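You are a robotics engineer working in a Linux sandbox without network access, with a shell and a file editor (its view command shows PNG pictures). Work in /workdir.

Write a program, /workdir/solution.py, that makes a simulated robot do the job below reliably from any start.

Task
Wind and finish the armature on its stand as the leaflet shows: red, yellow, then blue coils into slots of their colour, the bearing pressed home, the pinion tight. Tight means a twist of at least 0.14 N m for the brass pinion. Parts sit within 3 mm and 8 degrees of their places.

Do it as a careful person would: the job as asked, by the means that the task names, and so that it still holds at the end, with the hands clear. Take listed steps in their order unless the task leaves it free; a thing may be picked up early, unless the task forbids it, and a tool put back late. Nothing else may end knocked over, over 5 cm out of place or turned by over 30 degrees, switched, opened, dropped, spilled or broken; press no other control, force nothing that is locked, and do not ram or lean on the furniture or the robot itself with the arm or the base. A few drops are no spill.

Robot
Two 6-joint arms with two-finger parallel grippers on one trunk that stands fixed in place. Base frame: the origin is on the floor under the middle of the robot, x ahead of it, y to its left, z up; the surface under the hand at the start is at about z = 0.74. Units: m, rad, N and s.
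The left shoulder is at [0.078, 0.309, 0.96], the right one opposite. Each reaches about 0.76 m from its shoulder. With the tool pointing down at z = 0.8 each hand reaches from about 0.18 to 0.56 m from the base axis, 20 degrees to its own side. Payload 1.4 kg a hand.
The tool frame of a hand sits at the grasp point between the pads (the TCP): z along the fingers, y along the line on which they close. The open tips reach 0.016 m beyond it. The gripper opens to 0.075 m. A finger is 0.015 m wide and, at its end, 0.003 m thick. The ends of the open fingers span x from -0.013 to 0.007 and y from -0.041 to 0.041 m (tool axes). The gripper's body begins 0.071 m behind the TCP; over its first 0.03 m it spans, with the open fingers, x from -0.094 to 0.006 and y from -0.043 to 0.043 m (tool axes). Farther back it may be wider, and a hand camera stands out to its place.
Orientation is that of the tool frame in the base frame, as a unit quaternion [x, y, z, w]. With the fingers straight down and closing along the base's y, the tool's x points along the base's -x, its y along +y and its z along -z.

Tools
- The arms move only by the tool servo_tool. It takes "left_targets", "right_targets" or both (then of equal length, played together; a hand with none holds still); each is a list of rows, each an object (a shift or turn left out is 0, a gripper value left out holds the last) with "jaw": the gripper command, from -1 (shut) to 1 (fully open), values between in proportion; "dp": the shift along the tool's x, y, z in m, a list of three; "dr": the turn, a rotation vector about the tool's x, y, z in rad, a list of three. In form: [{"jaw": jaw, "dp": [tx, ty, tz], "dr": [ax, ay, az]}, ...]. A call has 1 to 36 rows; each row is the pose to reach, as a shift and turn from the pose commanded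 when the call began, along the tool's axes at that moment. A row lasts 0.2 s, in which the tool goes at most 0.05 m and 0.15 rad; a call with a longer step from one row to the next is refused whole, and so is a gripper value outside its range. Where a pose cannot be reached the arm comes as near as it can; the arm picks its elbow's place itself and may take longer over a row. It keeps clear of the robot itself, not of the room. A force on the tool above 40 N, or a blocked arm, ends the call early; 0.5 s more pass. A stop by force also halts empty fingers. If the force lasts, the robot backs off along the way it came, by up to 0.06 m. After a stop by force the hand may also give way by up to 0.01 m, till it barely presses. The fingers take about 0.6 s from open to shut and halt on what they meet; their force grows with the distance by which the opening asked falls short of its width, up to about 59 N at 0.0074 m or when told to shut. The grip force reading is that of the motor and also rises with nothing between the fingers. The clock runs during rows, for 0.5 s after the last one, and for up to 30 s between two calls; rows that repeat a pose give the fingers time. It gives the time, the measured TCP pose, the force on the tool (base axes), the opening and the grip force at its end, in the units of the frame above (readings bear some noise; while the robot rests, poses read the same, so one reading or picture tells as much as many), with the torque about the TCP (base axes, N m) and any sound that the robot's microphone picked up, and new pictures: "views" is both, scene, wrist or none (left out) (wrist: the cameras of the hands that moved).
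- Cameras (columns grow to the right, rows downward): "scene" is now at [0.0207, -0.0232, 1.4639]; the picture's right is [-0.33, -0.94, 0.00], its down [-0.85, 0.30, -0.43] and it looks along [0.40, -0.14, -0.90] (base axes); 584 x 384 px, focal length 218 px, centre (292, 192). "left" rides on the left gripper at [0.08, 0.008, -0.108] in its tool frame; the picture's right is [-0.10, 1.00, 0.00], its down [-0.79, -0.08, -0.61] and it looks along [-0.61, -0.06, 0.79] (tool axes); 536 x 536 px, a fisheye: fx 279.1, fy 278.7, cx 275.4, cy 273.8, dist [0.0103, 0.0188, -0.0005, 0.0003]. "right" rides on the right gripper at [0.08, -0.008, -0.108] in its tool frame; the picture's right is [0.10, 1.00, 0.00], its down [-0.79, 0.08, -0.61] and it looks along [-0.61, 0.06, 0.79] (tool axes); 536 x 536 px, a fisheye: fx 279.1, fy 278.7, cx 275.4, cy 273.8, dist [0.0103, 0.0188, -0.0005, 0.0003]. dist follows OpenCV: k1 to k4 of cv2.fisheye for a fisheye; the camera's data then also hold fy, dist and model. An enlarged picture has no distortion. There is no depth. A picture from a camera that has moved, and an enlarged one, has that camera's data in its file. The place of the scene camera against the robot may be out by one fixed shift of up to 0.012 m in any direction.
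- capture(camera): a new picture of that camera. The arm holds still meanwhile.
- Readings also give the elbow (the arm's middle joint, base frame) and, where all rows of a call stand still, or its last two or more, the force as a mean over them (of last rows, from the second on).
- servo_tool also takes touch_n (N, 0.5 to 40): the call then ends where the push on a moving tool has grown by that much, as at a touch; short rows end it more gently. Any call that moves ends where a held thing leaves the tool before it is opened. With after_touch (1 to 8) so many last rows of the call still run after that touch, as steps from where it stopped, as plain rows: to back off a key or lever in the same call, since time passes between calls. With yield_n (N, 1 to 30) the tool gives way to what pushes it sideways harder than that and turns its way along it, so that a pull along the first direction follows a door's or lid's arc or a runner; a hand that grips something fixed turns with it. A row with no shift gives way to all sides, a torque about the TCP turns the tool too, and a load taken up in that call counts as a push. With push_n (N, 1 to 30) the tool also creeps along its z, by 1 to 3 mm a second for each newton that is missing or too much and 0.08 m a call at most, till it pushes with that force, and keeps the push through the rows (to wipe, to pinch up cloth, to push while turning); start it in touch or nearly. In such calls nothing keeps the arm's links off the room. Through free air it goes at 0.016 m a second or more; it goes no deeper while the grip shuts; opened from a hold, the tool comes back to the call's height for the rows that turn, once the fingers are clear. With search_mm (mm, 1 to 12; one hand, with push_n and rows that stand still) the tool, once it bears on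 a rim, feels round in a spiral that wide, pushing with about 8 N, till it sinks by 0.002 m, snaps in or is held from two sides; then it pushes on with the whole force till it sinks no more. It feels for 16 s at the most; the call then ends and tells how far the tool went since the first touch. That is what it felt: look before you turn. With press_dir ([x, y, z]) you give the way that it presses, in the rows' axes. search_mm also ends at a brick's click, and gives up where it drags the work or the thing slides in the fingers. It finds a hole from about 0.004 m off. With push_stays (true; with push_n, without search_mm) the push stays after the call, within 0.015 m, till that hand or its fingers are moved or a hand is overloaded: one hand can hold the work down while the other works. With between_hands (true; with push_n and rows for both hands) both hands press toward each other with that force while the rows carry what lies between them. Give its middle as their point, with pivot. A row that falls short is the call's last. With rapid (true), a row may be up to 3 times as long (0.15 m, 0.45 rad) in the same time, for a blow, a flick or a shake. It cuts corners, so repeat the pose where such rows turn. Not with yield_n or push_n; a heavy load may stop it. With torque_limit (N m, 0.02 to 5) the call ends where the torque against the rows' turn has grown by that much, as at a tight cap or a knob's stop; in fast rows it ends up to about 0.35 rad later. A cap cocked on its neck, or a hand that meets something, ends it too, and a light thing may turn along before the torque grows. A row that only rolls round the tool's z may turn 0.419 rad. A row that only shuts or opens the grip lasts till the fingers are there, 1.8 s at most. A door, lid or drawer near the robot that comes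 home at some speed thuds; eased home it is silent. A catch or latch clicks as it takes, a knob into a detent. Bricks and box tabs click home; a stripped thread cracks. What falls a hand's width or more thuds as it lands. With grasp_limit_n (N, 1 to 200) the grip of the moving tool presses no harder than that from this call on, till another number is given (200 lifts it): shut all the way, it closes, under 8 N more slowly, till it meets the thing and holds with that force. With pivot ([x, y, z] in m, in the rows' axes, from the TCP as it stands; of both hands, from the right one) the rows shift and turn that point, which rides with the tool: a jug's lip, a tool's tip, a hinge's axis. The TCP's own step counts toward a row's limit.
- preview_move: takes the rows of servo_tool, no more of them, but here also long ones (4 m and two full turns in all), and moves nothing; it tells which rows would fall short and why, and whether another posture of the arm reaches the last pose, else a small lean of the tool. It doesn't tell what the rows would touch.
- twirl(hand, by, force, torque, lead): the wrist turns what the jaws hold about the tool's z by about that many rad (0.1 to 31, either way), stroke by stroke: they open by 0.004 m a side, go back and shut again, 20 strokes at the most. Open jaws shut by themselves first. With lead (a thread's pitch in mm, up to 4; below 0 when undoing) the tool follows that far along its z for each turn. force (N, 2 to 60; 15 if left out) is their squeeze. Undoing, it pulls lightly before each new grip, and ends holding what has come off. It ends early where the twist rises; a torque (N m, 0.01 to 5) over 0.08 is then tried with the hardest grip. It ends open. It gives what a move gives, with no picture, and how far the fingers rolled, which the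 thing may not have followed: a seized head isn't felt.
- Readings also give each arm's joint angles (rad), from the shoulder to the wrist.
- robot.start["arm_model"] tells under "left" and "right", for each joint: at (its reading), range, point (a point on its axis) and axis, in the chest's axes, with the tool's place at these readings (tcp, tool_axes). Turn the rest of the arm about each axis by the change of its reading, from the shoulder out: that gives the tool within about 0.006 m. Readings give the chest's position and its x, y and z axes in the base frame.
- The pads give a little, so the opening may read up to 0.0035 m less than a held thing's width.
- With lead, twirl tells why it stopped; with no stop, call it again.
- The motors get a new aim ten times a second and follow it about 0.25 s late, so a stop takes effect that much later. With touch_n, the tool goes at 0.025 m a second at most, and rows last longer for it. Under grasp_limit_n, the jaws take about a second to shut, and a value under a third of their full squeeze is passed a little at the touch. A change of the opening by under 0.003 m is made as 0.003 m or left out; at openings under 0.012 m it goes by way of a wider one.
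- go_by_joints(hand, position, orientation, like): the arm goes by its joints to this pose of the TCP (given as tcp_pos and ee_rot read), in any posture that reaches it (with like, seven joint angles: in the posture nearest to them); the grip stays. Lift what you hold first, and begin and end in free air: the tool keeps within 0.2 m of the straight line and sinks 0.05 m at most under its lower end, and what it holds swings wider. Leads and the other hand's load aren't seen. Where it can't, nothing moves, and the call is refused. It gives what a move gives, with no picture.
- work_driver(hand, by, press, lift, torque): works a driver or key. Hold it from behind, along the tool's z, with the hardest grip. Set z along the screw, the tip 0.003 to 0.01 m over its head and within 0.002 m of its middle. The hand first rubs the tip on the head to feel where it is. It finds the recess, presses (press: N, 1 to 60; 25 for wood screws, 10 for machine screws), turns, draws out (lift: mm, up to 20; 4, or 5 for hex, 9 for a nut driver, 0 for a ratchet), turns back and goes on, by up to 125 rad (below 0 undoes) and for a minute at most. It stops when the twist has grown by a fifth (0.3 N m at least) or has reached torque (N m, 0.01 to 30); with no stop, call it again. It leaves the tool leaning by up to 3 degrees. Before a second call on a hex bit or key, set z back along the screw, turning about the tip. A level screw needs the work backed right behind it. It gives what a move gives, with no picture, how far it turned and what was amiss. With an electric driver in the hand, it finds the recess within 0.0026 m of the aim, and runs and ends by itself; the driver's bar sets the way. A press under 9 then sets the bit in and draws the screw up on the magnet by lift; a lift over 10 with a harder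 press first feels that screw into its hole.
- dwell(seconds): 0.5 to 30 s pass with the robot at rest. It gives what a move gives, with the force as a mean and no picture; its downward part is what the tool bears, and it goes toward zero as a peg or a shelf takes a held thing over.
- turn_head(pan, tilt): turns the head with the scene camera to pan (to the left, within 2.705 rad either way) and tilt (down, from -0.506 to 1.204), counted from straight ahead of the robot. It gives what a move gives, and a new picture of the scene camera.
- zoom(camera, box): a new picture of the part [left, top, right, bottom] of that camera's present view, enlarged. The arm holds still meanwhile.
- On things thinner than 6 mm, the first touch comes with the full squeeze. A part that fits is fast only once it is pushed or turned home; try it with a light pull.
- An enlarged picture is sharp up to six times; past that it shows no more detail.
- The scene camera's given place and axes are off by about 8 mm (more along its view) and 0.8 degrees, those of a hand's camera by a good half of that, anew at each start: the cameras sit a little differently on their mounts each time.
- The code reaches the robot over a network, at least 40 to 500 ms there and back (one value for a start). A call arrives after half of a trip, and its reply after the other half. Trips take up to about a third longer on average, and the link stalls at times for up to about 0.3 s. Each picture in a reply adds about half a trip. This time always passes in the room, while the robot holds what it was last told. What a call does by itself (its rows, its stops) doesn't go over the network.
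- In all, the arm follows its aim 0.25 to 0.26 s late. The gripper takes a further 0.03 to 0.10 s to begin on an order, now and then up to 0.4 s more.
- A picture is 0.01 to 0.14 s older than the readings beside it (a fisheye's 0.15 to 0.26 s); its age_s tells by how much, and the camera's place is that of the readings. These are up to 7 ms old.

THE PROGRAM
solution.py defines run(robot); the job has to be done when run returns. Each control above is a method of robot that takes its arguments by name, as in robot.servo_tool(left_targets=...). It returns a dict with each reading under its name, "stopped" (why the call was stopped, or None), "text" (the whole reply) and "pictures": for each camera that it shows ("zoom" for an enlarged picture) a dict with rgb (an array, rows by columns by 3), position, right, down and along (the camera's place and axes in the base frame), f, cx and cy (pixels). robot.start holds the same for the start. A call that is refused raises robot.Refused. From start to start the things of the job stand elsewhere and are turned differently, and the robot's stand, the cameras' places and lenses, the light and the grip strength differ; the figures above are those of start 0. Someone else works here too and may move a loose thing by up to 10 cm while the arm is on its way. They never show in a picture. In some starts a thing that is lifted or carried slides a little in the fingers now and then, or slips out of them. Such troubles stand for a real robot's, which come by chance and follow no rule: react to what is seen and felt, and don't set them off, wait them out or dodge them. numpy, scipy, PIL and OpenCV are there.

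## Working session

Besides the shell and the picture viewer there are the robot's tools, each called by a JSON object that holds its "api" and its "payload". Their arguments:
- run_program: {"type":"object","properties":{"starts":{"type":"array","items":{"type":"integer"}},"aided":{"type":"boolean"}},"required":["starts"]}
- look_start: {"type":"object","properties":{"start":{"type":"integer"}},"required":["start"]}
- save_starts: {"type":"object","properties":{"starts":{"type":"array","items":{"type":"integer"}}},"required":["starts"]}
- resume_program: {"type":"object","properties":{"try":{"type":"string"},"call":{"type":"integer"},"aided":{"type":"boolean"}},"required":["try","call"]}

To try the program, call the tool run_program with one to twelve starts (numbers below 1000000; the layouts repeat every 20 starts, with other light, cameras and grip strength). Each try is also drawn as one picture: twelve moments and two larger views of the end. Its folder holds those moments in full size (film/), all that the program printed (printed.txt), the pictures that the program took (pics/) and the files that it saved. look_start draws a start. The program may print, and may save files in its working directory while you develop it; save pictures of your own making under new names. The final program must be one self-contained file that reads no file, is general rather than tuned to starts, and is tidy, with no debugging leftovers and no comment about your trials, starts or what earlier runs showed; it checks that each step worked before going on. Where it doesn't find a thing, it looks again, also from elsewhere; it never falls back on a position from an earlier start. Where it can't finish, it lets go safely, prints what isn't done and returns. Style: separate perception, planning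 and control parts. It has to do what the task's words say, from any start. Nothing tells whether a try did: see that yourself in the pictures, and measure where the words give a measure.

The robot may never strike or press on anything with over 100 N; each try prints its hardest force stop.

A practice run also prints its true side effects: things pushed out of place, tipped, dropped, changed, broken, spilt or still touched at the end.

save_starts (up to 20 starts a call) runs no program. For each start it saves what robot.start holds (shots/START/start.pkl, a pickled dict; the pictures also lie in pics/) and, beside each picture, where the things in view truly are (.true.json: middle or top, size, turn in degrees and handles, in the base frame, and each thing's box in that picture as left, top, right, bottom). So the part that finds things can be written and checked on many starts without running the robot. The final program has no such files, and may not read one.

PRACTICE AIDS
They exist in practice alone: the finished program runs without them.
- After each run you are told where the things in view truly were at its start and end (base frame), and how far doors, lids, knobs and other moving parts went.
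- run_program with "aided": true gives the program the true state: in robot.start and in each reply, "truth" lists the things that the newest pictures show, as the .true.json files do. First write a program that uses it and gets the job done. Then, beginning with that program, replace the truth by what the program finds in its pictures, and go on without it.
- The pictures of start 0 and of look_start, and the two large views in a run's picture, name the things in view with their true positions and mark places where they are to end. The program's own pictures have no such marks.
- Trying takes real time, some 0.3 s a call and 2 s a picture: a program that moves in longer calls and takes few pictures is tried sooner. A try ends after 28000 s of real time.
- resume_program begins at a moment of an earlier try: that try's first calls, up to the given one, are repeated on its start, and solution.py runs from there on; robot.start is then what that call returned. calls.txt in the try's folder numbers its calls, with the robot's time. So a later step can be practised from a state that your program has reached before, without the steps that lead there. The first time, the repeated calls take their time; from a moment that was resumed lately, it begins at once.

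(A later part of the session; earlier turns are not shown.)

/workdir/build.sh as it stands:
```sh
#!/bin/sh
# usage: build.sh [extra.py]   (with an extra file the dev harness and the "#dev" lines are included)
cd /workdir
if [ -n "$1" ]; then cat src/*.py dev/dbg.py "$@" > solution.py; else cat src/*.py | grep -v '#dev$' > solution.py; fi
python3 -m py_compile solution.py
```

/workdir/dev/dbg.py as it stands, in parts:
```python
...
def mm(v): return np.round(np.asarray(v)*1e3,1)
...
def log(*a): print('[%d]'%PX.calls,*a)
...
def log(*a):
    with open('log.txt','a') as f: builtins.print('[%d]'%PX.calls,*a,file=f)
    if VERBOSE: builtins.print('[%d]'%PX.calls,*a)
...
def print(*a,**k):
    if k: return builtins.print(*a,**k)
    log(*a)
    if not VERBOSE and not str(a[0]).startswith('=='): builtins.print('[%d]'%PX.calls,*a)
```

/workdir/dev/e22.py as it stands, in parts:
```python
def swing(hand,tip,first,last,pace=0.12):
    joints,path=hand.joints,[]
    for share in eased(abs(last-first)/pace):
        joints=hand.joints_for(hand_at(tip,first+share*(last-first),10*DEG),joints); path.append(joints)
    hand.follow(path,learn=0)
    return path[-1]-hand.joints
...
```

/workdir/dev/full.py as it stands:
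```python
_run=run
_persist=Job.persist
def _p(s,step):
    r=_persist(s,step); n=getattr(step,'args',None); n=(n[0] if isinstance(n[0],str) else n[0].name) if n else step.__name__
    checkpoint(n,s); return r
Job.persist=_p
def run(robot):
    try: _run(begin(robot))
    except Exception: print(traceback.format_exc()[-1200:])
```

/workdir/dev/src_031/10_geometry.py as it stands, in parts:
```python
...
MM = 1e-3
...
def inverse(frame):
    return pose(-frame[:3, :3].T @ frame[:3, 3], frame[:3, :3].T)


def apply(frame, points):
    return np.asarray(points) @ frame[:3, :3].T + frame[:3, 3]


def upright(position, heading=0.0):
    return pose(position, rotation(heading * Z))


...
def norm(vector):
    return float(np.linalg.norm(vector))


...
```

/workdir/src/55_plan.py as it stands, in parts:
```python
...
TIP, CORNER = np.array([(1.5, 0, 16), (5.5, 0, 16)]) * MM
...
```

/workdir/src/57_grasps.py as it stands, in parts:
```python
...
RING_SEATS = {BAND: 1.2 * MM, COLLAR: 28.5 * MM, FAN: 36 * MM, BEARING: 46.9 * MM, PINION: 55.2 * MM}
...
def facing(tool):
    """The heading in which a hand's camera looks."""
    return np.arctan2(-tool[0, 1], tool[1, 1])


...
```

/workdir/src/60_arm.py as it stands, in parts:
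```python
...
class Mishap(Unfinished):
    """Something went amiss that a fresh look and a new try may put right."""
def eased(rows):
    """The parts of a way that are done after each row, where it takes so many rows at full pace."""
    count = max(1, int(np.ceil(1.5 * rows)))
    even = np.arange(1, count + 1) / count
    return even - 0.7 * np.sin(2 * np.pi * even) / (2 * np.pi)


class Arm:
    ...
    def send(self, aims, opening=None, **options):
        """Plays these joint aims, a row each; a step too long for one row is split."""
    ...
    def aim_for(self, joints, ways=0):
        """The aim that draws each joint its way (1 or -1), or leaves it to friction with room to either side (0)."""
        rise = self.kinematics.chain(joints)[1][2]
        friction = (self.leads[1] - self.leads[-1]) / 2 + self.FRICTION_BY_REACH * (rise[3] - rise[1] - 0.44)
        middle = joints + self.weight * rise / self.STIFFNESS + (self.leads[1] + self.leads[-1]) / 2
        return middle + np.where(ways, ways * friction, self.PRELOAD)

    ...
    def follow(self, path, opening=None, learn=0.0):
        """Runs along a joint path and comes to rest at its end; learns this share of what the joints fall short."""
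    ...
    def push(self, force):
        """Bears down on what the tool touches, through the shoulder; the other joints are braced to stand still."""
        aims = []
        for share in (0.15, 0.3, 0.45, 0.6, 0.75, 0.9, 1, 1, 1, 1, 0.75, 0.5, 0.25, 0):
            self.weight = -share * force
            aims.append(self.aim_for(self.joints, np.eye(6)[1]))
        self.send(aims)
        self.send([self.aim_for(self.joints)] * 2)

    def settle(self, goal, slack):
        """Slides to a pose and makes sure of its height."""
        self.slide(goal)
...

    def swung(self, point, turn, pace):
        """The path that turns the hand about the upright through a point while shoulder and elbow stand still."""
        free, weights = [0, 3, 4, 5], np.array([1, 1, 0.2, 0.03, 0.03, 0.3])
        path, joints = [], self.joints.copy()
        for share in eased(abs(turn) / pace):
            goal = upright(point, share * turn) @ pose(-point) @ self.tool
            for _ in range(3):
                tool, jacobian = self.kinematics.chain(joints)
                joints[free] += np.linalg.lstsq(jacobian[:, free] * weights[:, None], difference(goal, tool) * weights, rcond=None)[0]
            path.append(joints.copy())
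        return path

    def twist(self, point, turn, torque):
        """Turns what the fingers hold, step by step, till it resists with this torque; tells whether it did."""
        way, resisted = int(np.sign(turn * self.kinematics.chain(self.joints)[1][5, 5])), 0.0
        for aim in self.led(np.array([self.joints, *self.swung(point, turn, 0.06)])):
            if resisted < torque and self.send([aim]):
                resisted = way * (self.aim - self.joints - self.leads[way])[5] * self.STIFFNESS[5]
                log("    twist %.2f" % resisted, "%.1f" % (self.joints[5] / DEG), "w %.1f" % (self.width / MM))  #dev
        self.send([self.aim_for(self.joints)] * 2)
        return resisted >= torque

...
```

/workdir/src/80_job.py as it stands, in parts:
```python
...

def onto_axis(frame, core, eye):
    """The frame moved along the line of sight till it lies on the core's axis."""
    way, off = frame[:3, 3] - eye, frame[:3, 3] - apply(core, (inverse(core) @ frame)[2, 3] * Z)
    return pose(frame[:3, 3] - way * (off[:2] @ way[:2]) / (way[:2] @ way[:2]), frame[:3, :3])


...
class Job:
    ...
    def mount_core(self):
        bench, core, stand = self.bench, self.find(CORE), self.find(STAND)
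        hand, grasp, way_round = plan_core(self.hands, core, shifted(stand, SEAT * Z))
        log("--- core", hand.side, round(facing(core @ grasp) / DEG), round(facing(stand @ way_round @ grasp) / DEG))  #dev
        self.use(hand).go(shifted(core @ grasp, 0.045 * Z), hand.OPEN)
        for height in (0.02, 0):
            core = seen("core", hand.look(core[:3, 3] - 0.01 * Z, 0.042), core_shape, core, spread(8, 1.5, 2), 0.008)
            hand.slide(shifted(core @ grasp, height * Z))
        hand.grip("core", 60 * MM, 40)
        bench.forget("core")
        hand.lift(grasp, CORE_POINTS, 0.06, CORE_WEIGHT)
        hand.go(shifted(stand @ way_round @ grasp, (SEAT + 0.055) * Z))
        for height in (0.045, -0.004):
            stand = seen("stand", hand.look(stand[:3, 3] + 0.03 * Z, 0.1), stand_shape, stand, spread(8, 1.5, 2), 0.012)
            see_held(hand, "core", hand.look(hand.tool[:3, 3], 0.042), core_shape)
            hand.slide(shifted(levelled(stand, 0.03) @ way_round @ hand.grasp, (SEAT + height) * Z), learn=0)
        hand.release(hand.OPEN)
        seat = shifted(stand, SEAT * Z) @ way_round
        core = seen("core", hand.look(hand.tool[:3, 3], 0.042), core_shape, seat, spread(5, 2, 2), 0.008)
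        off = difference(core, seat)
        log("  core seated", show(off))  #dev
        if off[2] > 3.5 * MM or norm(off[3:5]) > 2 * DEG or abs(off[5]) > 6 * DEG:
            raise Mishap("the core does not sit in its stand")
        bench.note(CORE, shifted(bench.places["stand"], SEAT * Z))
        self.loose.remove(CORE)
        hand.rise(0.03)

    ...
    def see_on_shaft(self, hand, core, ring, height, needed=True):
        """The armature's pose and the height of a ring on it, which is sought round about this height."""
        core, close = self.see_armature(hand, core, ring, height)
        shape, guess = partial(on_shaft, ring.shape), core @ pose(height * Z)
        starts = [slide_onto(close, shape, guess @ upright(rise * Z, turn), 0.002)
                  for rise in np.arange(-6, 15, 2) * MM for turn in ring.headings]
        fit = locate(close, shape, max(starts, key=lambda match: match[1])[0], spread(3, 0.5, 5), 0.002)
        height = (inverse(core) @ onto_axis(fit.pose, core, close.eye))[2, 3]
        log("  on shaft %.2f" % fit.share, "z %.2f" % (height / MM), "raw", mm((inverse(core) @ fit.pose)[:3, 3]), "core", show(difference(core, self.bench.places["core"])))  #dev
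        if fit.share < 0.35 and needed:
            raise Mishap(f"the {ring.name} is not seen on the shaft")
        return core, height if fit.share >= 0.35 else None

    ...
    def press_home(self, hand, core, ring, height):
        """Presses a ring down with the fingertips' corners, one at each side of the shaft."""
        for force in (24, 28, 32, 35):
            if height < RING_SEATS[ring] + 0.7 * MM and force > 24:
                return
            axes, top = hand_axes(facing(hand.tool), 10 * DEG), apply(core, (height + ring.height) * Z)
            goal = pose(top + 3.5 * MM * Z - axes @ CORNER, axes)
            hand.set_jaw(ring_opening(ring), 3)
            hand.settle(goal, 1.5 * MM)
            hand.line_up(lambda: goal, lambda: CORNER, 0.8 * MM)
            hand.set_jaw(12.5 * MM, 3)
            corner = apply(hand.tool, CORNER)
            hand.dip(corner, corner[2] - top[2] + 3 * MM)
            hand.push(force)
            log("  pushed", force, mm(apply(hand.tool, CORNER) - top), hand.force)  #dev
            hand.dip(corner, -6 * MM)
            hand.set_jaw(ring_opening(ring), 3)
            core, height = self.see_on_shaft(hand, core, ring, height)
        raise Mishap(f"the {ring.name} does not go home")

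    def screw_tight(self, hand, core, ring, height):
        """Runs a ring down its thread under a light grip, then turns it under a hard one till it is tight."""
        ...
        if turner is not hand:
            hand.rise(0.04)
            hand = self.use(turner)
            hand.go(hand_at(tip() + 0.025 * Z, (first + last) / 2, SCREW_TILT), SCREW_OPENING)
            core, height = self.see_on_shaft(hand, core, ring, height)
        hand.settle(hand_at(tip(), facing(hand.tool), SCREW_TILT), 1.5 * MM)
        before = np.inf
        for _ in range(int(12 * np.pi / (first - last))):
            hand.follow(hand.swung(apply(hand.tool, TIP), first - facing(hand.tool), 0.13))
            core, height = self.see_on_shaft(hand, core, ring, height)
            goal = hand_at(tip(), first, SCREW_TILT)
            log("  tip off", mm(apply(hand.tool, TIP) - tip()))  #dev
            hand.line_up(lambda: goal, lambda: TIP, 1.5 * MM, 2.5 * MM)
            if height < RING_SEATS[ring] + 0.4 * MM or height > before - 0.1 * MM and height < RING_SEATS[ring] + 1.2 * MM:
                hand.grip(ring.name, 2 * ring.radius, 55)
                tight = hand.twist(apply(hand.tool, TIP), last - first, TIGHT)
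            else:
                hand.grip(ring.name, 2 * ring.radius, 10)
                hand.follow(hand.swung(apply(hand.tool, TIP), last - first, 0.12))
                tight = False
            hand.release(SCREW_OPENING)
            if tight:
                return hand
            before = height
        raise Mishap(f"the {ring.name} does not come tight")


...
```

```bash
cd /workdir; grep -v "in hand" runs/039_start1/log.txt | cut -c1-150 | head -230
```

```text
[6]   found stand [ 458.6 -106.8  740. ] 0.83 0.90
[7]   found core [ 531.7 -265.8  842. ] 0.69 0.90
[9]   found rack [497.8 132.1 740. ] 0.65 0.84
[12]   found band [ 519.7 -428.9  740. ] 0.89 0.97
[13]   found collar [ 342.  -122.4  740. ] 0.97 0.95
[14]   found fan [ 435.6 -290.3  740. ] 0.95 1.00
[15]   found bearing [ 456.6 -443.2  740. ] 0.83 0.75
[16]   found pinion [ 387.9 -366.3  740. ] 0.84 1.00
[19]   calibrate left stand [-3.6  0.8  7.2] [-0.5 -0.9 -2. ]
[21]   calibrate left rack [ 1.2  2.5 -4.2] [-0.1  0.1 -0.6]
[25]   calibrate right stand [ 1.9 20.1 13. ] [ 2.2 -3.9  0.2]
[27]   calibrate right core [ 1.5 -2.7 -1.4] [-0.3  0.  -0. ]
[27] == checkpoint prepare call 27
[27] --- core right 30 10
[44]   core seated [-0.3 -0.8 -2.5] [-0.4  0.3  0. ]
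[45] == checkpoint mount_core call 45
[45] --- red 0 None 0 right 28 -0.2
[50]   at coil [-2.3 -2.1 -2.1] [-0.4  0.5  0.2] dq [ 1.5 -4.1 -0.6  6.7  5.9  1.7] F [-2.6 -2.  -1. ] w 63.8
[54]   coil in mouth [ 1.4  1.1 34.2] [-1.7  0.2  0.7]
[56]   coil in mouth [ 0.1 -0.3 23.1] [-0.2 -0.  -0. ]
[58]   coil in mouth [-0.2  0.1  6.7] [-0.4  0.  -0. ]
[60]   coil in mouth [  0.6  -0.4 -14.5] [-1.4 -0.3 -0.4]
[62]   coil seated 0.59 [ 0.1 -0.  -0.2] [-0.8  0.6  1.1]
[63] --- red 1 None 0 left 36 -7.7
[70]   at coil [-0.  -0.3  0.4] [ 0.1 -0.1  0.1] dq [ 2.5 -4.9 -3.1 -1.8  6.7 10. ] F [1.6 0.4 0.2] w 64.0
[75]   coil in mouth [ 1.8  5.6 30.6] [ 2.4 -0.2 -0.1]
[77]   coil in mouth [ 1.1 -0.2 19.6] [ 0.4 -0.2  0.2]
[79]   coil in mouth [1.2 0.8 3.2] [-0.  -0.4  0.2]
[81]   coil in mouth [-0.1 -0.   3.7] [-0.  -0.1  0.2]
[83]   coil in mouth [ -0.2   0.4 -16. ] [-0.6  0.   0.2]
[85]   coil seated 0.65 [-0.3  0.2 -0.3] [0.1 0.2 0.3]
[86] == checkpoint red call 86
[86] --- yellow 2 None 0 right 40 -7.7
[94]   at coil [-0.7 -0.7 -4.6] [-0.2  0.5  0.1] dq [ 1.1  4.6 -9.2  7.4  3.   3.3] F [-7.3 -5.9  0. ] w 63.0
[98]   coil in mouth [-0.2 -0.7 29.6] [-1.8  0.7  0.3]
[100]   coil in mouth [-0.3 -0.4 23.8] [ 0.3  0.4 -0.1]
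[102]   coil in mouth [ 0.6 -0.   6.2] [-0.1 -0.  -0.1]
[104]   coil in mouth [  0.1  -0.4 -14.6] [0.1 0.  0.2]
[106]   coil seated 0.64 [ 0.  -0.3  0. ] [-1.2  0.1  0.4]
[107] --- yellow 3 (2, -1) 0 left 4 -8.5
[113]   at coil [0.4 0.1 0.4] [-0.  -0.1  0.1] dq [ 1.  -8.5 -3.  -1.3  5.2  8.3] F [-4.1  0.  -1.5] w 63.1
[118]   coil in mouth [-0.4  4.6 37.6] [ 0.5 -0.   0.3]
[120]   coil in mouth [ 1.5 -0.1 21.8] [ 0.3 -0.3  0.1]
[122]   coil in mouth [ 1.8 -2.4  1.7] [-0.4 -0.4  0.2]
[124]   coil in mouth [-0.6 -0.7  8.9] [0.  0.  0.1]
[126]   coil in mouth [ -0.9  -0.5 -10.3] [-0.1  0.2 -0.1]
[128] --- yellow 2 None 0 right 40 -7.7
[136]   at coil [ 0.4 -0.  -2.4] [0.  0.3 0. ] dq [  0.2   2.4 -12.6   6.5   0.7   4.7] F [-5.  -3.2 -1. ] w 63.0
[140]   coil in mouth [-1.6  4.9 34.3] [ 0.2 -0.2 -0.1]
[142]   coil in mouth [-0.5 -0.7 25.2] [0.1 0.1 0.2]
[144]   coil in mouth [-0.4 -1.4  7.4] [-0.5 -0.  -0.2]
[147]   coil in mouth [ 0.4 -0.5  6.9] [-0.2 -0.2 -0.2]
[149]   coil in mouth [ -0.5   0.1 -14. ] [ 0.5  0.1 -0.1]
[151]   coil seated 0.70 [-0.5 -0.   0.2] [-2.2  0.  -0.2]
[152] == checkpoint yellow call 152
[152] --- blue 4 None 0 left 32 -1.5
[159]   at coil [ 0.2 -0.6 -0.1] [-0.2  0.2 -0. ] dq [  1.2  -3.5 -10.1   4.6   2.4   6.8] F [-5.9  0.1 -0.2] w 63.1
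[163]   coil in mouth [-0.4  5.5 34.5] [ 0.5  0.5 -0.1]
[165]   coil in mouth [-0.3  1.7 20.6] [0.5 0.3 0.2]
[167]   coil in mouth [0.9 0.  6.8] [ 0.2 -0.2  0.1]
[169]   coil in mouth [  0.4  -1.  -12.1] [-1.1 -0.3  0. ]
[171]   coil seated 0.78 [0.6 0.1 0.3] [-2.  -0.2  0.8]
[172] --- blue 5 None 0 left 32 -8.2
[178]   at coil [0.8 0.4 0.8] [ 0.1 -0.1  0.1] dq [ 0.7 -6.5 -8.9  2.1  7.2  6.3] F [-1.2  0.1 -1.3] w 64.4
[183]   coil in mouth [ 1.1 -1.3 33. ] [-1.6 -0.1 -0.7]
[185]   coil in mouth [-1.3 -0.1 23.4] [ 0.1 -0.1  0.2]
[187]   coil in mouth [0.1 0.  6. ] [ 0.3 -0.1 -0.1]
[189]   coil in mouth [ -0.9  -2.1 -13.9] [-1.4  0.4  0.5]
[191]   coil seated 0.52 [-1.  -0.5  0.2] [-0.6  0.3  1. ]
[192] == checkpoint blue call 192
[192] --- band right 20 -16 27
[196]   ring at [ 517.5 -433.4  741.9] 0.9
[198]   ring at [ 516.9 -433.5  741.5] 0.8
[199]   at ring [-0.8 -0.3 -0.4] [-0.   0.1 -0.1] dq [ 0.6 -4.8  1.  -1.4  4.7  5. ] F [2.3 0.1 0.2] w 75.0
[208]   on core [ 0.   0.9 32.4] tip 0.3 gap 5.4 miss [ 0.9 -0.4 -0. ] lean [ 0.4  -0.06]
[212]   on core [ 0.4  0.1 32.5] tip 0.5 gap 5.5 miss [ 0.5  0.5 -0. ] lean [ 0.42 -0.08]
[215]   dipped [-0.9 -0.6 24.9] gap -2.1 lean [ 0.37 -0.06]
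[219]   on shaft 0.78 z 1.77 raw [ 0.2 -0.2  1.7] core [-0.1  2.4 -0.1] [0.1 0.5 0. ]
[220] == checkpoint band call 220
[220] --- collar right 20 34 27
[222]   ring at [ 340.6 -118.8  739.7] 0.6
[224]   ring at [ 340.  -118.9  739.7] 0.4
[225]   at ring [1.3 0.8 0.7] [-0.1 -0.1 -0. ] dq [ 2.5 -2.9 -7.   3.3  6.9  6.2] F [-0.6 -1.  -0.4] w 38.8
[234]   on core [ 1.1  0.8 71. ] tip 0.4 gap 4.4 miss [-0.7 -0.6  0. ] lean [ 0.33 -0.17]
[239]   on core [ 0.6  0.7 71.1] tip 0.3 gap 4.5 miss [-0.2 -0.4 -0. ] lean [ 0.34 -0.1 ]
[242]   dipped [-0.4  0.2 63.7] gap -2.9 lean [ 0.38 -0.15]
[245]   on core [ 0.3  0.6 50.2] tip 0.3 gap 3.2 miss [ 0.1 -0.3 -0. ] lean [ 0.41 -0.14]
[248]   dipped [-0.4  0.1 44.3] gap -2.7 lean [ 0.24 -0.18]
[252]   on shaft 0.46 z 28.57 raw [-0.3  0.1 28.7] core [ 0.8  1.3 -0.6] [ 0.   0.5 -0.2]
[253] == checkpoint collar call 253
[253] --- fan right 20 2 27
[255]   ring at [ 434.7 -291.3  738.8] 0.7
[257]   ring at [ 434.4 -291.5  738.6] 0.5
[258]   at ring [ 0.8 -0.3  0. ] [-0.3 -0.1 -0.1] dq [ 3.1 -3.3 -3.5  0.3  9.1  6.5] F [-0.9 -0.1 -0.3] w 71.8
[267]   on core [ 1.2 -0.8 71.6] tip 0.3 gap 5.0 miss [-0.8  1.   0. ] lean [ 0.3  -0.22]
[275]   on core [ 0.4  0.7 71.7] tip 0.5 gap 5.1 miss [ 0.1 -0.4 -0. ] lean [ 0.29 -0.2 ]
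[278]   dipped [-0.5  0.2 63.8] gap -2.8 lean [ 0.35 -0.11]
[281]   on core [ 0.1  0.4 50.9] tip 0.4 gap 3.9 miss [ 0.5 -0.1 -0. ] lean [ 0.23 -0.12]
[284]   dipped [-0.7 -0.2 42.3] gap -4.7 lean [ 0.11 -0.14]
[288]   on shaft 0.75 z 36.21 raw [-0.4  0.  36.5] core [ 0.4  2.3 -0.4] [0.  0.3 0.1]
[289] == checkpoint fan call 289
[289] --- bearing right 20 -20 27
[291]   ring at [ 455.1 -447.4  739.6] 0.6
[293]   ring at [ 454.5 -448.2  739.8] 0.8
[294]   at ring [ 0.8 -0.1  0.5] [-0.  -0.2  0. ] dq [ 2.1 -4.9 -1.2 -2.3  5.8  5.4] F [ 0.6 -0.5  0.5] w 38.9
[303]   on core [ 0.6 -0.3 71.2] tip 0.2 gap 4.6 miss [-0.2  0.6  0. ] lean [ 0.16 -0.18]
[306]   on core [ 0.3  0.3 71.2] tip 0.3 gap 4.6 miss [ 0.1 -0.  -0. ] lean [ 0.16 -0.2 ]
[309]   dipped [-0.5 -0.1 62.5] gap -4.1 lean [ 0.09 -0.17]
[313]   on shaft 0.96 z 48.03 raw [-0.3 -0.4 48.4] core [ 0.4  2.4 -0.5] [0.1 0.3 0. ]
[321]    [321] heard snap
[322]   pushed 24 [-0.   0.1 -1.3] [-0.3 -0.5  0.6]
[326]   on shaft 0.92 z 46.96 raw [-0.4 -0.2 47.5] core [ 0.5  1.6 -1.2] [ 0.2  0.4 -0. ]
[327] == checkpoint bearing call 327
[327] --- pinion right 20 -11 27
[329]   ring at [ 386.1 -369.6  739.4] 0.5
[331]   ring at [ 385.9 -369.2  739.2] 0.5
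[332]   at ring [ 0.1  0.4 -0.8] [-0.  0.  0.] dq [ 3.6 -3.2 -2.8 -3.2  7.1  6.2] F [-0.2  0.3 -0.4] w 43.9
[341]   on core [ 0.3 -0.1 68.8] tip 0.2 gap 2.2 miss [-0.1  0.2  0. ] lean [ 0.2  -0.15]
[344]   dipped [-0.5 -0.4 62.3] gap -4.3 lean [ 0.26 -0.2 ]
[348]   on shaft 0.96 z 59.98 raw [-0.1 -0.1 60.1] core [0.5 1.6 0.2] [0.1 0.3 0. ]
[352]   on shaft 0.94 z 60.02 raw [ 0.  -0.2 60.3] core [-0.1  1.8 -0.8] [0.  0.1 0.2]
[352]   tip off [-1.8 -1.2 -0.4]
[363]   on shaft 0.94 z 59.03 raw [ 0.1 -0.4 59.5] core [ 0.2  2.1 -0.3] [-0.  -0.1 -2.4]
[363]   tip off [-1.4 -0.9  1.2]
[372]   on shaft 0.94 z 58.60 raw [-0.4 -0.4 58.8] core [-0.1  2.7 -0.4] [-0.  -0.2 -2.4]
[372]   tip off [-2.5 -1.3  1.6]
[381]   on shaft 0.95 z 57.55 raw [ 0.3 -0.5 58.2] core [-0.2  2.6 -0.4] [-0.2 -0.2 -2.1]
[381]   tip off [-1.  -0.   3.3]
[390]   on shaft 0.94 z 56.73 raw [ 0.2 -0.6 57.5] core [-0.2  2.6 -0.2] [-0.2 -0.4 -2.2]
[390]   tip off [-2.7 -1.2  0.3]
[399]   on shaft 0.93 z 55.91 raw [ 0.3 -0.6 56.8] core [-0.2  2.1 -0.4] [-0.2 -0.4 -2.2]
[399]   tip off [-1.2  0.6  1.3]
[407]   on shaft 0.94 z 55.53 raw [ 0.1 -0.3 55.9] core [-0.5  2.2  0. ] [-0.2 -0.6 -2.2]
[407]   tip off [0.3 1.4 2.5]
[410]     twist -0.02 -87.7 w 23.6
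[411]     twist 0.01 -87.1 w 23.6
[412]     twist -0.00 -86.3 w 23.6
[413]     twist -0.00 -85.6 w 23.6
[414]     twist 0.03 -85.0 w 23.6
[415]     twist 0.06 -84.4 w 23.6
[416]     twist 0.05 -83.5 w 23.6
[417]     twist 0.06 -82.6 w 23.6
[418]     twist 0.09 -81.8 w 23.6
[419]     twist 0.06 -80.6 w 23.6
[420]     twist 0.03 -79.3 w 23.6
[421]     twist 0.08 -78.4 w 23.6
[422]     twist 0.05 -76.9 w 23.6
[423]     twist 0.07 -75.6 w 23.6
[424]     twist 0.08 -74.1 w 23.6
[425]     twist 0.07 -72.4 w 23.6
[426]     twist 0.11 -70.9 w 23.6
[427]     twist 0.10 -69.0 w 23.6
[428]     twist 0.07 -66.8 w 23.6
[429]     twist 0.09 -64.8 w 23.6
[430]     twist 0.11 -62.7 w 23.6
[431]     twist 0.07 -60.1 w 23.6
[432]     twist 0.13 -57.9 w 23.6
[433]     twist 0.14 -55.4 w 23.6
[434]     twist 0.10 -52.5 w 23.6
[435]     twist 0.11 -49.7 w 23.6
[436]     twist 0.05 -46.4 w 23.6
[437]     twist 0.12 -43.8 w 23.6
[438]     twist 0.13 -40.7 w 23.6
[439]     twist 0.10 -37.3 w 23.6
[440]     twist 0.05 -33.7 w 23.6
[441]     twist 0.14 -30.9 w 23.6
[442]     twist 0.11 -27.3 w 23.6
[443]     twist 0.12 -23.8 w 23.6
[444]     twist 0.11 -20.2 w 23.6
[445]     twist 0.16 -16.9 w 23.6
[446]     twist 0.13 -13.1 w 23.6
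[447]     twist 0.15 -9.5 w 23.6
[448]     twist 0.16 -5.9 w 23.6
[449]     twist 0.11 -1.9 w 23.6
[450]     twist 0.16 1.5 w 23.6
[451]     twist 0.14 5.3 w 23.6
[452]     twist 0.07 9.4 w 23.6
[453]     twist 0.12 12.8 w 23.6
[454]     twist 0.14 16.3 w 23.6
[455]     twist 0.07 20.3 w 23.6
[456]     twist 0.13 23.5 w 23.6
[457]     twist 0.11 27.1 w 23.6
[458]     twist 0.12 30.5 w 23.6
[459]     twist 0.10 34.0 w 23.6
[460]     twist 0.10 37.3 w 23.6
[461]     twist 0.14 40.3 w 23.6
[462]     twist 0.08 43.7 w 23.6
[463]     twist 0.08 46.8 w 23.6
[464]     twist 0.07 49.8 w 23.6
[465]     twist 0.10 52.4 w 23.6
[466]     twist 0.10 55.1 w 23.6
[467]     twist 0.07 57.9 w 23.6
[468]     twist 0.12 60.1 w 23.6
[469]     twist 0.06 62.8 w 23.6
[470]     twist 0.08 64.9 w 23.6
[471]     twist 0.09 67.0 w 23.6
[472]     twist 0.09 69.0 w 23.6
[473]     twist 0.08 70.9 w 23.6
[474]     twist 0.05 72.8 w 23.6
[475]     twist 0.08 74.3 w 23.6
[476]     twist 0.06 75.9 w 23.6
[477]     twist 0.07 77.3 w 23.6
[478]     twist 0.04 78.8 w 23.6
[479]     twist 0.07 79.8 w 23.6
[480]     twist 0.05 81.1 w 23.6
[481]     twist 0.05 82.1 w 23.6
[482]     twist 0.06 83.0 w 23.6
[483]     twist 0.08 83.8 w 23.6
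[484]     twist 0.05 84.8 w 23.6
[485]     twist 0.05 85.6 w 23.6
[486]     twist 0.08 86.2 w 23.6
[487]     twist 0.07 87.0 w 23.6
[488]     twist 0.09 87.6 w 23.6
[489]     twist 0.09 88.3 w 23.6
[495]   on shaft 0.93 z 54.72 raw [ 0.4 -0.7 55.6] core [-0.6  2.4 -0.7] [-0.3 -0.5 -2.2]
[495]   tip off [1.8 0.4 0.4]
[499]     twist -0.02 -87.7 w 23.8
[500]     twist -0.00 -87.1 w 23.8
[501]     twist 0.02 -86.5 w 23.8
[502]     twist -0.01 -85.6 w 23.8
[503]     twist -0.02 -84.8 w 23.8
[504]     twist 0.03 -84.3 w 23.8
[505]     twist 0.06 -83.6 w 23.8
[506]     twist 0.04 -82.6 w 23.8
[507]     twist 0.03 -81.6 w 23.8
[508]     twist 0.03 -80.5 w 23.8
[509]     twist 0.05 -79.5 w 23.8
[510]     twist 0.09 -78.5 w 23.8
[511]     twist 0.08 -77.1 w 23.8
[512]     twist 0.05 -75.5 w 23.8
```

View /workdir/runs/039_start1/film.png

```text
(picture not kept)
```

```bash
cd /workdir && for s in 0 1 2; do echo "== $s"; ls -l --time-style=+%T runs/039_start$s/ck_prepare.pkl runs/039_start$s/log.txt | awk '{print $6}' | tr '\n' ' '; echo; sed -n '/--- pinion/,$p' runs/039_start$s/log.txt | grep "on shaft" | cut -c1-70 | awk '{print $6,$8,$9,$10,$11}' | tr '\n' ';'; echo; grep twist runs/039_start$s/log.txt | tail -32 | awk '{printf "%s@%s ",$3,$4}'; echo; grep -E "in hand" runs/039_start$s/log.txt | awk '{printf "%s ",$4}'; echo; grep -E "calibrate|FINGERS|seated" runs/039_start$s/log.txt; done
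```

```text
== 0
06:35:58 06:53:37 
59.91 [-0.3 -0.2 60.3] core;59.94 [ 0.1 -0.1 60.1];59.25 [ 0. -0. 59.3];58.71 [-0. -0.1 58.8] core;57.93 [ 0.1 -0.2 58.1];57.37 [ 0. -0.1 57.5];56.70 [ 0.1 -0.1 56.8];56.19 [ 0. 0. 56.2];55.74 [-0.1 0. 55.7] core;54.79 [ 0. -0.1 54.9];
-0.03@-85.8 0.05@-85.5 0.11@-85.1 0.11@-84.4 0.15@-83.8 0.15@-83.1 0.15@-82.2 0.20@-81.6 0.21@-80.7 0.17@-79.4 0.23@-78.6 0.21@-77.3 0.23@-76.1 0.22@-74.6 0.24@-73.2 0.29@-71.8 0.27@-69.9 0.31@-68.3 0.29@-66.2 0.32@-64.2 0.57@-63.4 
0.95 0.94 0.93 0.89 0.82 0.84 0.67 0.99 0.98 0.91 0.91 0.83 0.83 0.87 0.76 0.77 0.67 0.90 0.91 0.91 0.89 0.86 0.83 0.72 0.72 0.74 0.75 0.97 0.98 0.95 0.97 0.88 0.91 0.92 0.91 0.89 0.89 0.94 0.89 0.77 0.78 0.62 0.69 0.76 0.75 0.75 0.74 0.76 0.67 0.54 0.56 0.73 0.54 0.52 0.54 0.53 0.85 0.86 0.86 0.86 0.75 0.74 0.79 0.95 0.91 0.92 0.90 0.91 0.87 0.90 0.91 0.91 0.89 
[19]   calibrate left stand [11.  10.6  4.1] [ 4.2 -1.9 -1.3]
[21]   calibrate left rack [ 1.3  2.5 -6.1] [ 0.1  0.5 -0.4]
[25]   calibrate right stand [0.7 4.7 2.9] [ 1.2  0.7 -2.3]
[27]   calibrate right core [ 4.4  0.1 -3.3] [-0.3  0.3  0. ]
[44]   core seated [-0.5 -0.6 -2.8] [-0.4  0.4 -0. ]
[69]   coil seated 0.63 [ 0.1 -0.2 -0.1] [-1.3  0.2  0.7]
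[94]   coil seated 0.61 [-0.6 -0.1 -0.2] [-1.6  0.4 -0.9]
[120]   coil seated 0.70 [ 0.6 -0.   0. ] [-0.7  0.1  0.6]
[171]   coil seated 0.65 [0.1 0.3 0. ] [-1.8  0.2 -0.3]
[193]   coil seated 0.84 [ 0.5 -0.9  0. ] [-2.3 -0.  -0.1]
[236]   coil seated 0.37 [ 0.4 -0.4  0. ] [-1.4 -0.2 -0.1]
== 1
06:35:55 06:53:35 
59.98 [-0.1 -0.1 60.1] core;60.02 [ 0. -0.2 60.3];59.03 [ 0.1 -0.4 59.5];58.60 [-0.4 -0.4 58.8] core;57.55 [ 0.3 -0.5 58.2];56.73 [ 0.2 -0.6 57.5];55.91 [ 0.3 -0.6 56.8];55.53 [ 0.1 -0.3 55.9];54.72 [ 0.4 -0.7 55.6];54.08 [ 0.4 -0.8 55.1];
0.04@67.5 0.07@69.3 0.07@71.2 0.08@72.9 0.14@74.2 0.15@75.7 0.15@77.1 0.15@78.4 0.16@79.6 0.16@80.7 0.21@81.5 0.13@82.9 0.18@83.5 0.19@84.3 0.24@84.8 0.20@85.8 0.20@86.5 0.25@86.9 0.23@87.7 -0.02@-87.7 0.08@-87.5 0.18@-87.4 0.23@-86.9 0.25@-86.3 0.24@-85.4 0.23@-84.5 0.27@-83.9 0.24@-82.7 0.27@-81.8 0.27@-80.7 0.22@-79.2 0.37@-78.7 
0.97 0.97 0.81 0.77 0.77 0.69 0.94 0.92 0.89 0.87 0.81 0.83 0.79 0.77 0.72 0.91 0.92 0.90 0.91 0.90 0.84 0.83 0.75 0.78 0.72 0.92 0.92 0.91 0.91 0.92 0.91 0.78 0.66 0.75 0.79 0.77 0.77 0.80 0.61 0.58 0.60 0.55 0.73 0.51 0.56 0.85 0.83 0.85 0.86 0.85 0.72 0.77 0.90 0.87 0.87 0.84 0.90 0.88 0.90 0.92 0.89 
[19]   calibrate left stand [-3.6  0.8  7.2] [-0.5 -0.9 -2. ]
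[21]   calibrate left rack [ 1.2  2.5 -4.2] [-0.1  0.1 -0.6]
[25]   calibrate right stand [ 1.9 20.1 13. ] [ 2.2 -3.9  0.2]
[27]   calibrate right core [ 1.5 -2.7 -1.4] [-0.3  0.  -0. ]
[44]   core seated [-0.3 -0.8 -2.5] [-0.4  0.3  0. ]
[62]   coil seated 0.59 [ 0.1 -0.  -0.2] [-0.8  0.6  1.1]
[85]   coil seated 0.65 [-0.3  0.2 -0.3] [0.1 0.2 0.3]
[106]   coil seated 0.64 [ 0.  -0.3  0. ] [-1.2  0.1  0.4]
[151]   coil seated 0.70 [-0.5 -0.   0.2] [-2.2  0.  -0.2]
[171]   coil seated 0.78 [0.6 0.1 0.3] [-2.  -0.2  0.8]
[191]   coil seated 0.52 [-1.  -0.5  0.2] [-0.6  0.3  1. ]
== 2
06:35:53 06:50:47 
59.83 [-0.3 -0.2 60.2] core;59.96 [-0.1 -0. 59.9] core;59.22 [-0. -0.1 59.3] core;58.65 [ 0. -0.2 58.8];57.49 [ 0.2 -0.5 58.1];57.29 [ 0.1 -0.3 57.6];56.64 [ 0. -0.2 56.8];55.75 [ 0.2 -0.5 56.3];55.30 [ 0.1 -0.3 55.7];53.89 [ 0.6 -0.6 54.8];
0.02@58.3 0.04@60.6 0.04@62.8 0.08@64.7 0.08@66.7 0.13@68.3 0.14@70.0 0.16@71.5 0.13@73.2 0.21@74.2 0.16@75.8 0.23@76.6 0.20@77.9 0.26@78.6 0.19@80.0 0.21@80.8 0.23@81.5 0.30@81.9 0.27@82.8 0.28@83.5 0.28@84.2 0.28@84.9 -0.01@-90.3 0.09@-90.1 0.20@-90.0 0.21@-89.4 0.24@-88.8 0.26@-88.1 0.25@-87.2 0.27@-86.4 0.32@-85.7 0.48@-85.6 
0.94 0.93 0.95 0.91 0.83 0.83 0.70 0.97 0.95 0.84 0.87 0.81 0.82 0.89 0.79 0.67 0.89 0.90 0.90 0.90 0.86 0.86 0.80 0.75 0.98 0.94 0.94 0.87 0.94 0.91 0.80 0.79 0.67 0.69 0.74 0.79 0.78 0.72 0.61 0.57 0.61 0.69 0.50 0.52 0.87 0.88 0.88 0.88 0.77 0.76 0.79 0.89 0.90 0.89 0.87 0.83 0.86 0.88 0.88 0.87 
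[21]   calibrate left stand [ 6.4  4.2 -0.3] [ 0.2  2.4 -2.6]
[23]   calibrate left rack [ 2.2  3.7 -4.4] [-0.3  0.3 -0.6]
[27]   calibrate right stand [11.6  0.6  2. ] [-1.2 -0.3  2.2]
[29]   calibrate right core [ 5.5 -2.1 -3.3] [-0.1  0.4  0.2]
[46]   core seated [ 0.  -1.  -2.6] [-0.3  0.5  0.5]
[80]   coil seated 0.66 [-0.  -0.3 -0.1] [-1.3  0.1  0.3]
[103]   coil seated 0.62 [-0.7  0.  -0.2] [-1.5  0.4 -0.9]
[124]   coil seated 0.68 [-0.1 -0.1 -0. ] [-0.4  0.  -0.6]
[164]   coil seated 0.67 [-0.6  0.   0.1] [-2.   0.1 -0.8]
[184]   coil seated 0.84 [ 0.1 -0.9  0.1] [-2.8 -0.   0.1]
[207]   coil seated 0.52 [ 0.4 -0.4  0. ] [-1.  -0.1 -0.9]
```

```bash
cd /workdir && python3 - <<'E'
p='/workdir/src/80_job.py'; s=open(p).read()
a=s.index('def onto_axis'); b=s.index('# =====',a); s=s[:a]+s[b:]
s=s.replace("height = (inverse(core) @ onto_axis(fit.pose, core, close.eye))[2, 3]","height = (inverse(core) @ fit.pose)[2, 3]")
s=s.replace('''"z %.2f" % (height / MM), "raw", mm(''','''mm(''')
s=s.replace("if off[2] > 3.5 * MM or norm(off[3:5])","if off[2] > 1.5 * MM or norm(off[3:5])")
s=s.replace('''            if height < RING_SEATS[ring] + 0.7 * MM and force > 24:
                return
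''','')
s=s.replace("            hand.push(force)\n","            snapped = hand.push(force)\n")
s=s.replace('''            core, height = self.see_on_shaft(hand, core, ring, height)
        raise Mishap(f"the {ring.name} does not go home")''','''            core, height = self.see_on_shaft(hand, core, ring, height)
            if height < RING_SEATS[ring] + (1.2 if snapped else 0.6 if force > 30 else 0) * MM:
                return
        raise Mishap(f"the {ring.name} does not go home")''')
open(p,'w').write(s)
p='/workdir/src/60_arm.py'; s=open(p).read()
s=s.replace('''        self.send(aims)
        self.send([self.aim_for(self.joints)] * 2)
''','''        self.send(aims)
        snapped = "snap" in str(self.reply.get("heard"))
        self.send([self.aim_for(self.joints)] * 2)
        return snapped
''')
s=s.replace('''the other joints are braced to stand still."""''','''tells whether something snapped home."""''')
s=s.replace('''    def swung(self, point, turn, pace):''','''    def swung(self, point, turns):''')
s=s.replace('''        for share in eased(abs(turn) / pace):
            goal = upright(point, share * turn) @''','''        for turn in turns:
            goal = upright(point, turn) @''')
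s=s.replace('''    def twist(self''','''    def swing(self, point, turn):
        self.follow(self.swung(point, turn * eased(abs(turn) / 0.125)))

    def twist(self''')
s=s.replace("*self.swung(point, turn, 0.06)]","*self.swung(point, np.arange(0, turn, np.sign(turn) * 0.05)[1:])]")
open(p,'w').write(s)
p='/workdir/src/80_job.py'; s=open(p).read()
s=s.replace("hand.follow(hand.swung(apply(hand.tool, TIP), first - facing(hand.tool), 0.13))","hand.swing(apply(hand.tool, TIP), first - facing(hand.tool))")
s=s.replace("hand.follow(hand.swung(apply(hand.tool, TIP), last - first, 0.12))","hand.swing(apply(hand.tool, TIP), last - first)")
s=s.replace("height < RING_SEATS[ring] + 0.4 * MM or height > before - 0.1 * MM and height < RING_SEATS[ring] + 1.2 * MM","height < RING_SEATS[ring] + (1.2 if height > before - 0.1 * MM else 0.3) * MM")
open(p,'w').write(s)
E
cat > dev/sumlog.py <<'E'
# usage: sumlog.py RUN : one summary per start
import sys,glob,re
for d in sorted(glob.glob('/workdir/runs/%s_start*'%sys.argv[1]),key=lambda d:int(d.split('start')[1])):
    try: L=open(d+'/log.txt').read().splitlines()
    except Exception as e: print(d,e); continue
    ck=[l.split()[3] for l in L if '== checkpoint' in l]
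    tw=[l.split()[2] for l in L if 'twist' in l]
    sh=[float(m[1]) for l in L if (m:=re.search(r'in hand ([\d.]+)',l))]
    cs=[m[1] for l in L if (m:=re.search(r'coil seated ([\d.]+)',l))]
    on=[m[1] for l in L if (m:=re.search(r'on shaft ([\d.]+)',l))]
    print(d.split('/')[-1],'last',ck[-1:] ,'twist',tw[-1:],len(tw),'minhand',min(sh or [0]),'coil',min(cs or ['-']),'shaft',min(on or ['-']),'dips',sum('dipped' in l for l in L),'aims',sum('on core' in l for l in L),'pushes',sum('pushed' in l for l in L))
    for l in L:
        m=re.search(r'in hand [\d.]+ \[(.*?)\] \[(.*?)\]',l)
        if m and (max(abs(float(x)) for x in m[1].split())>2.0 or max(abs(float(x)) for x in m[2].split()[:2])>4) or re.search('FINGERS|STOPPED|trying|stopped|Trace|heard (?!snap)',l): print('     ',l[:170])
E
./build.sh dev/full.py
```

```text
(no output)
```

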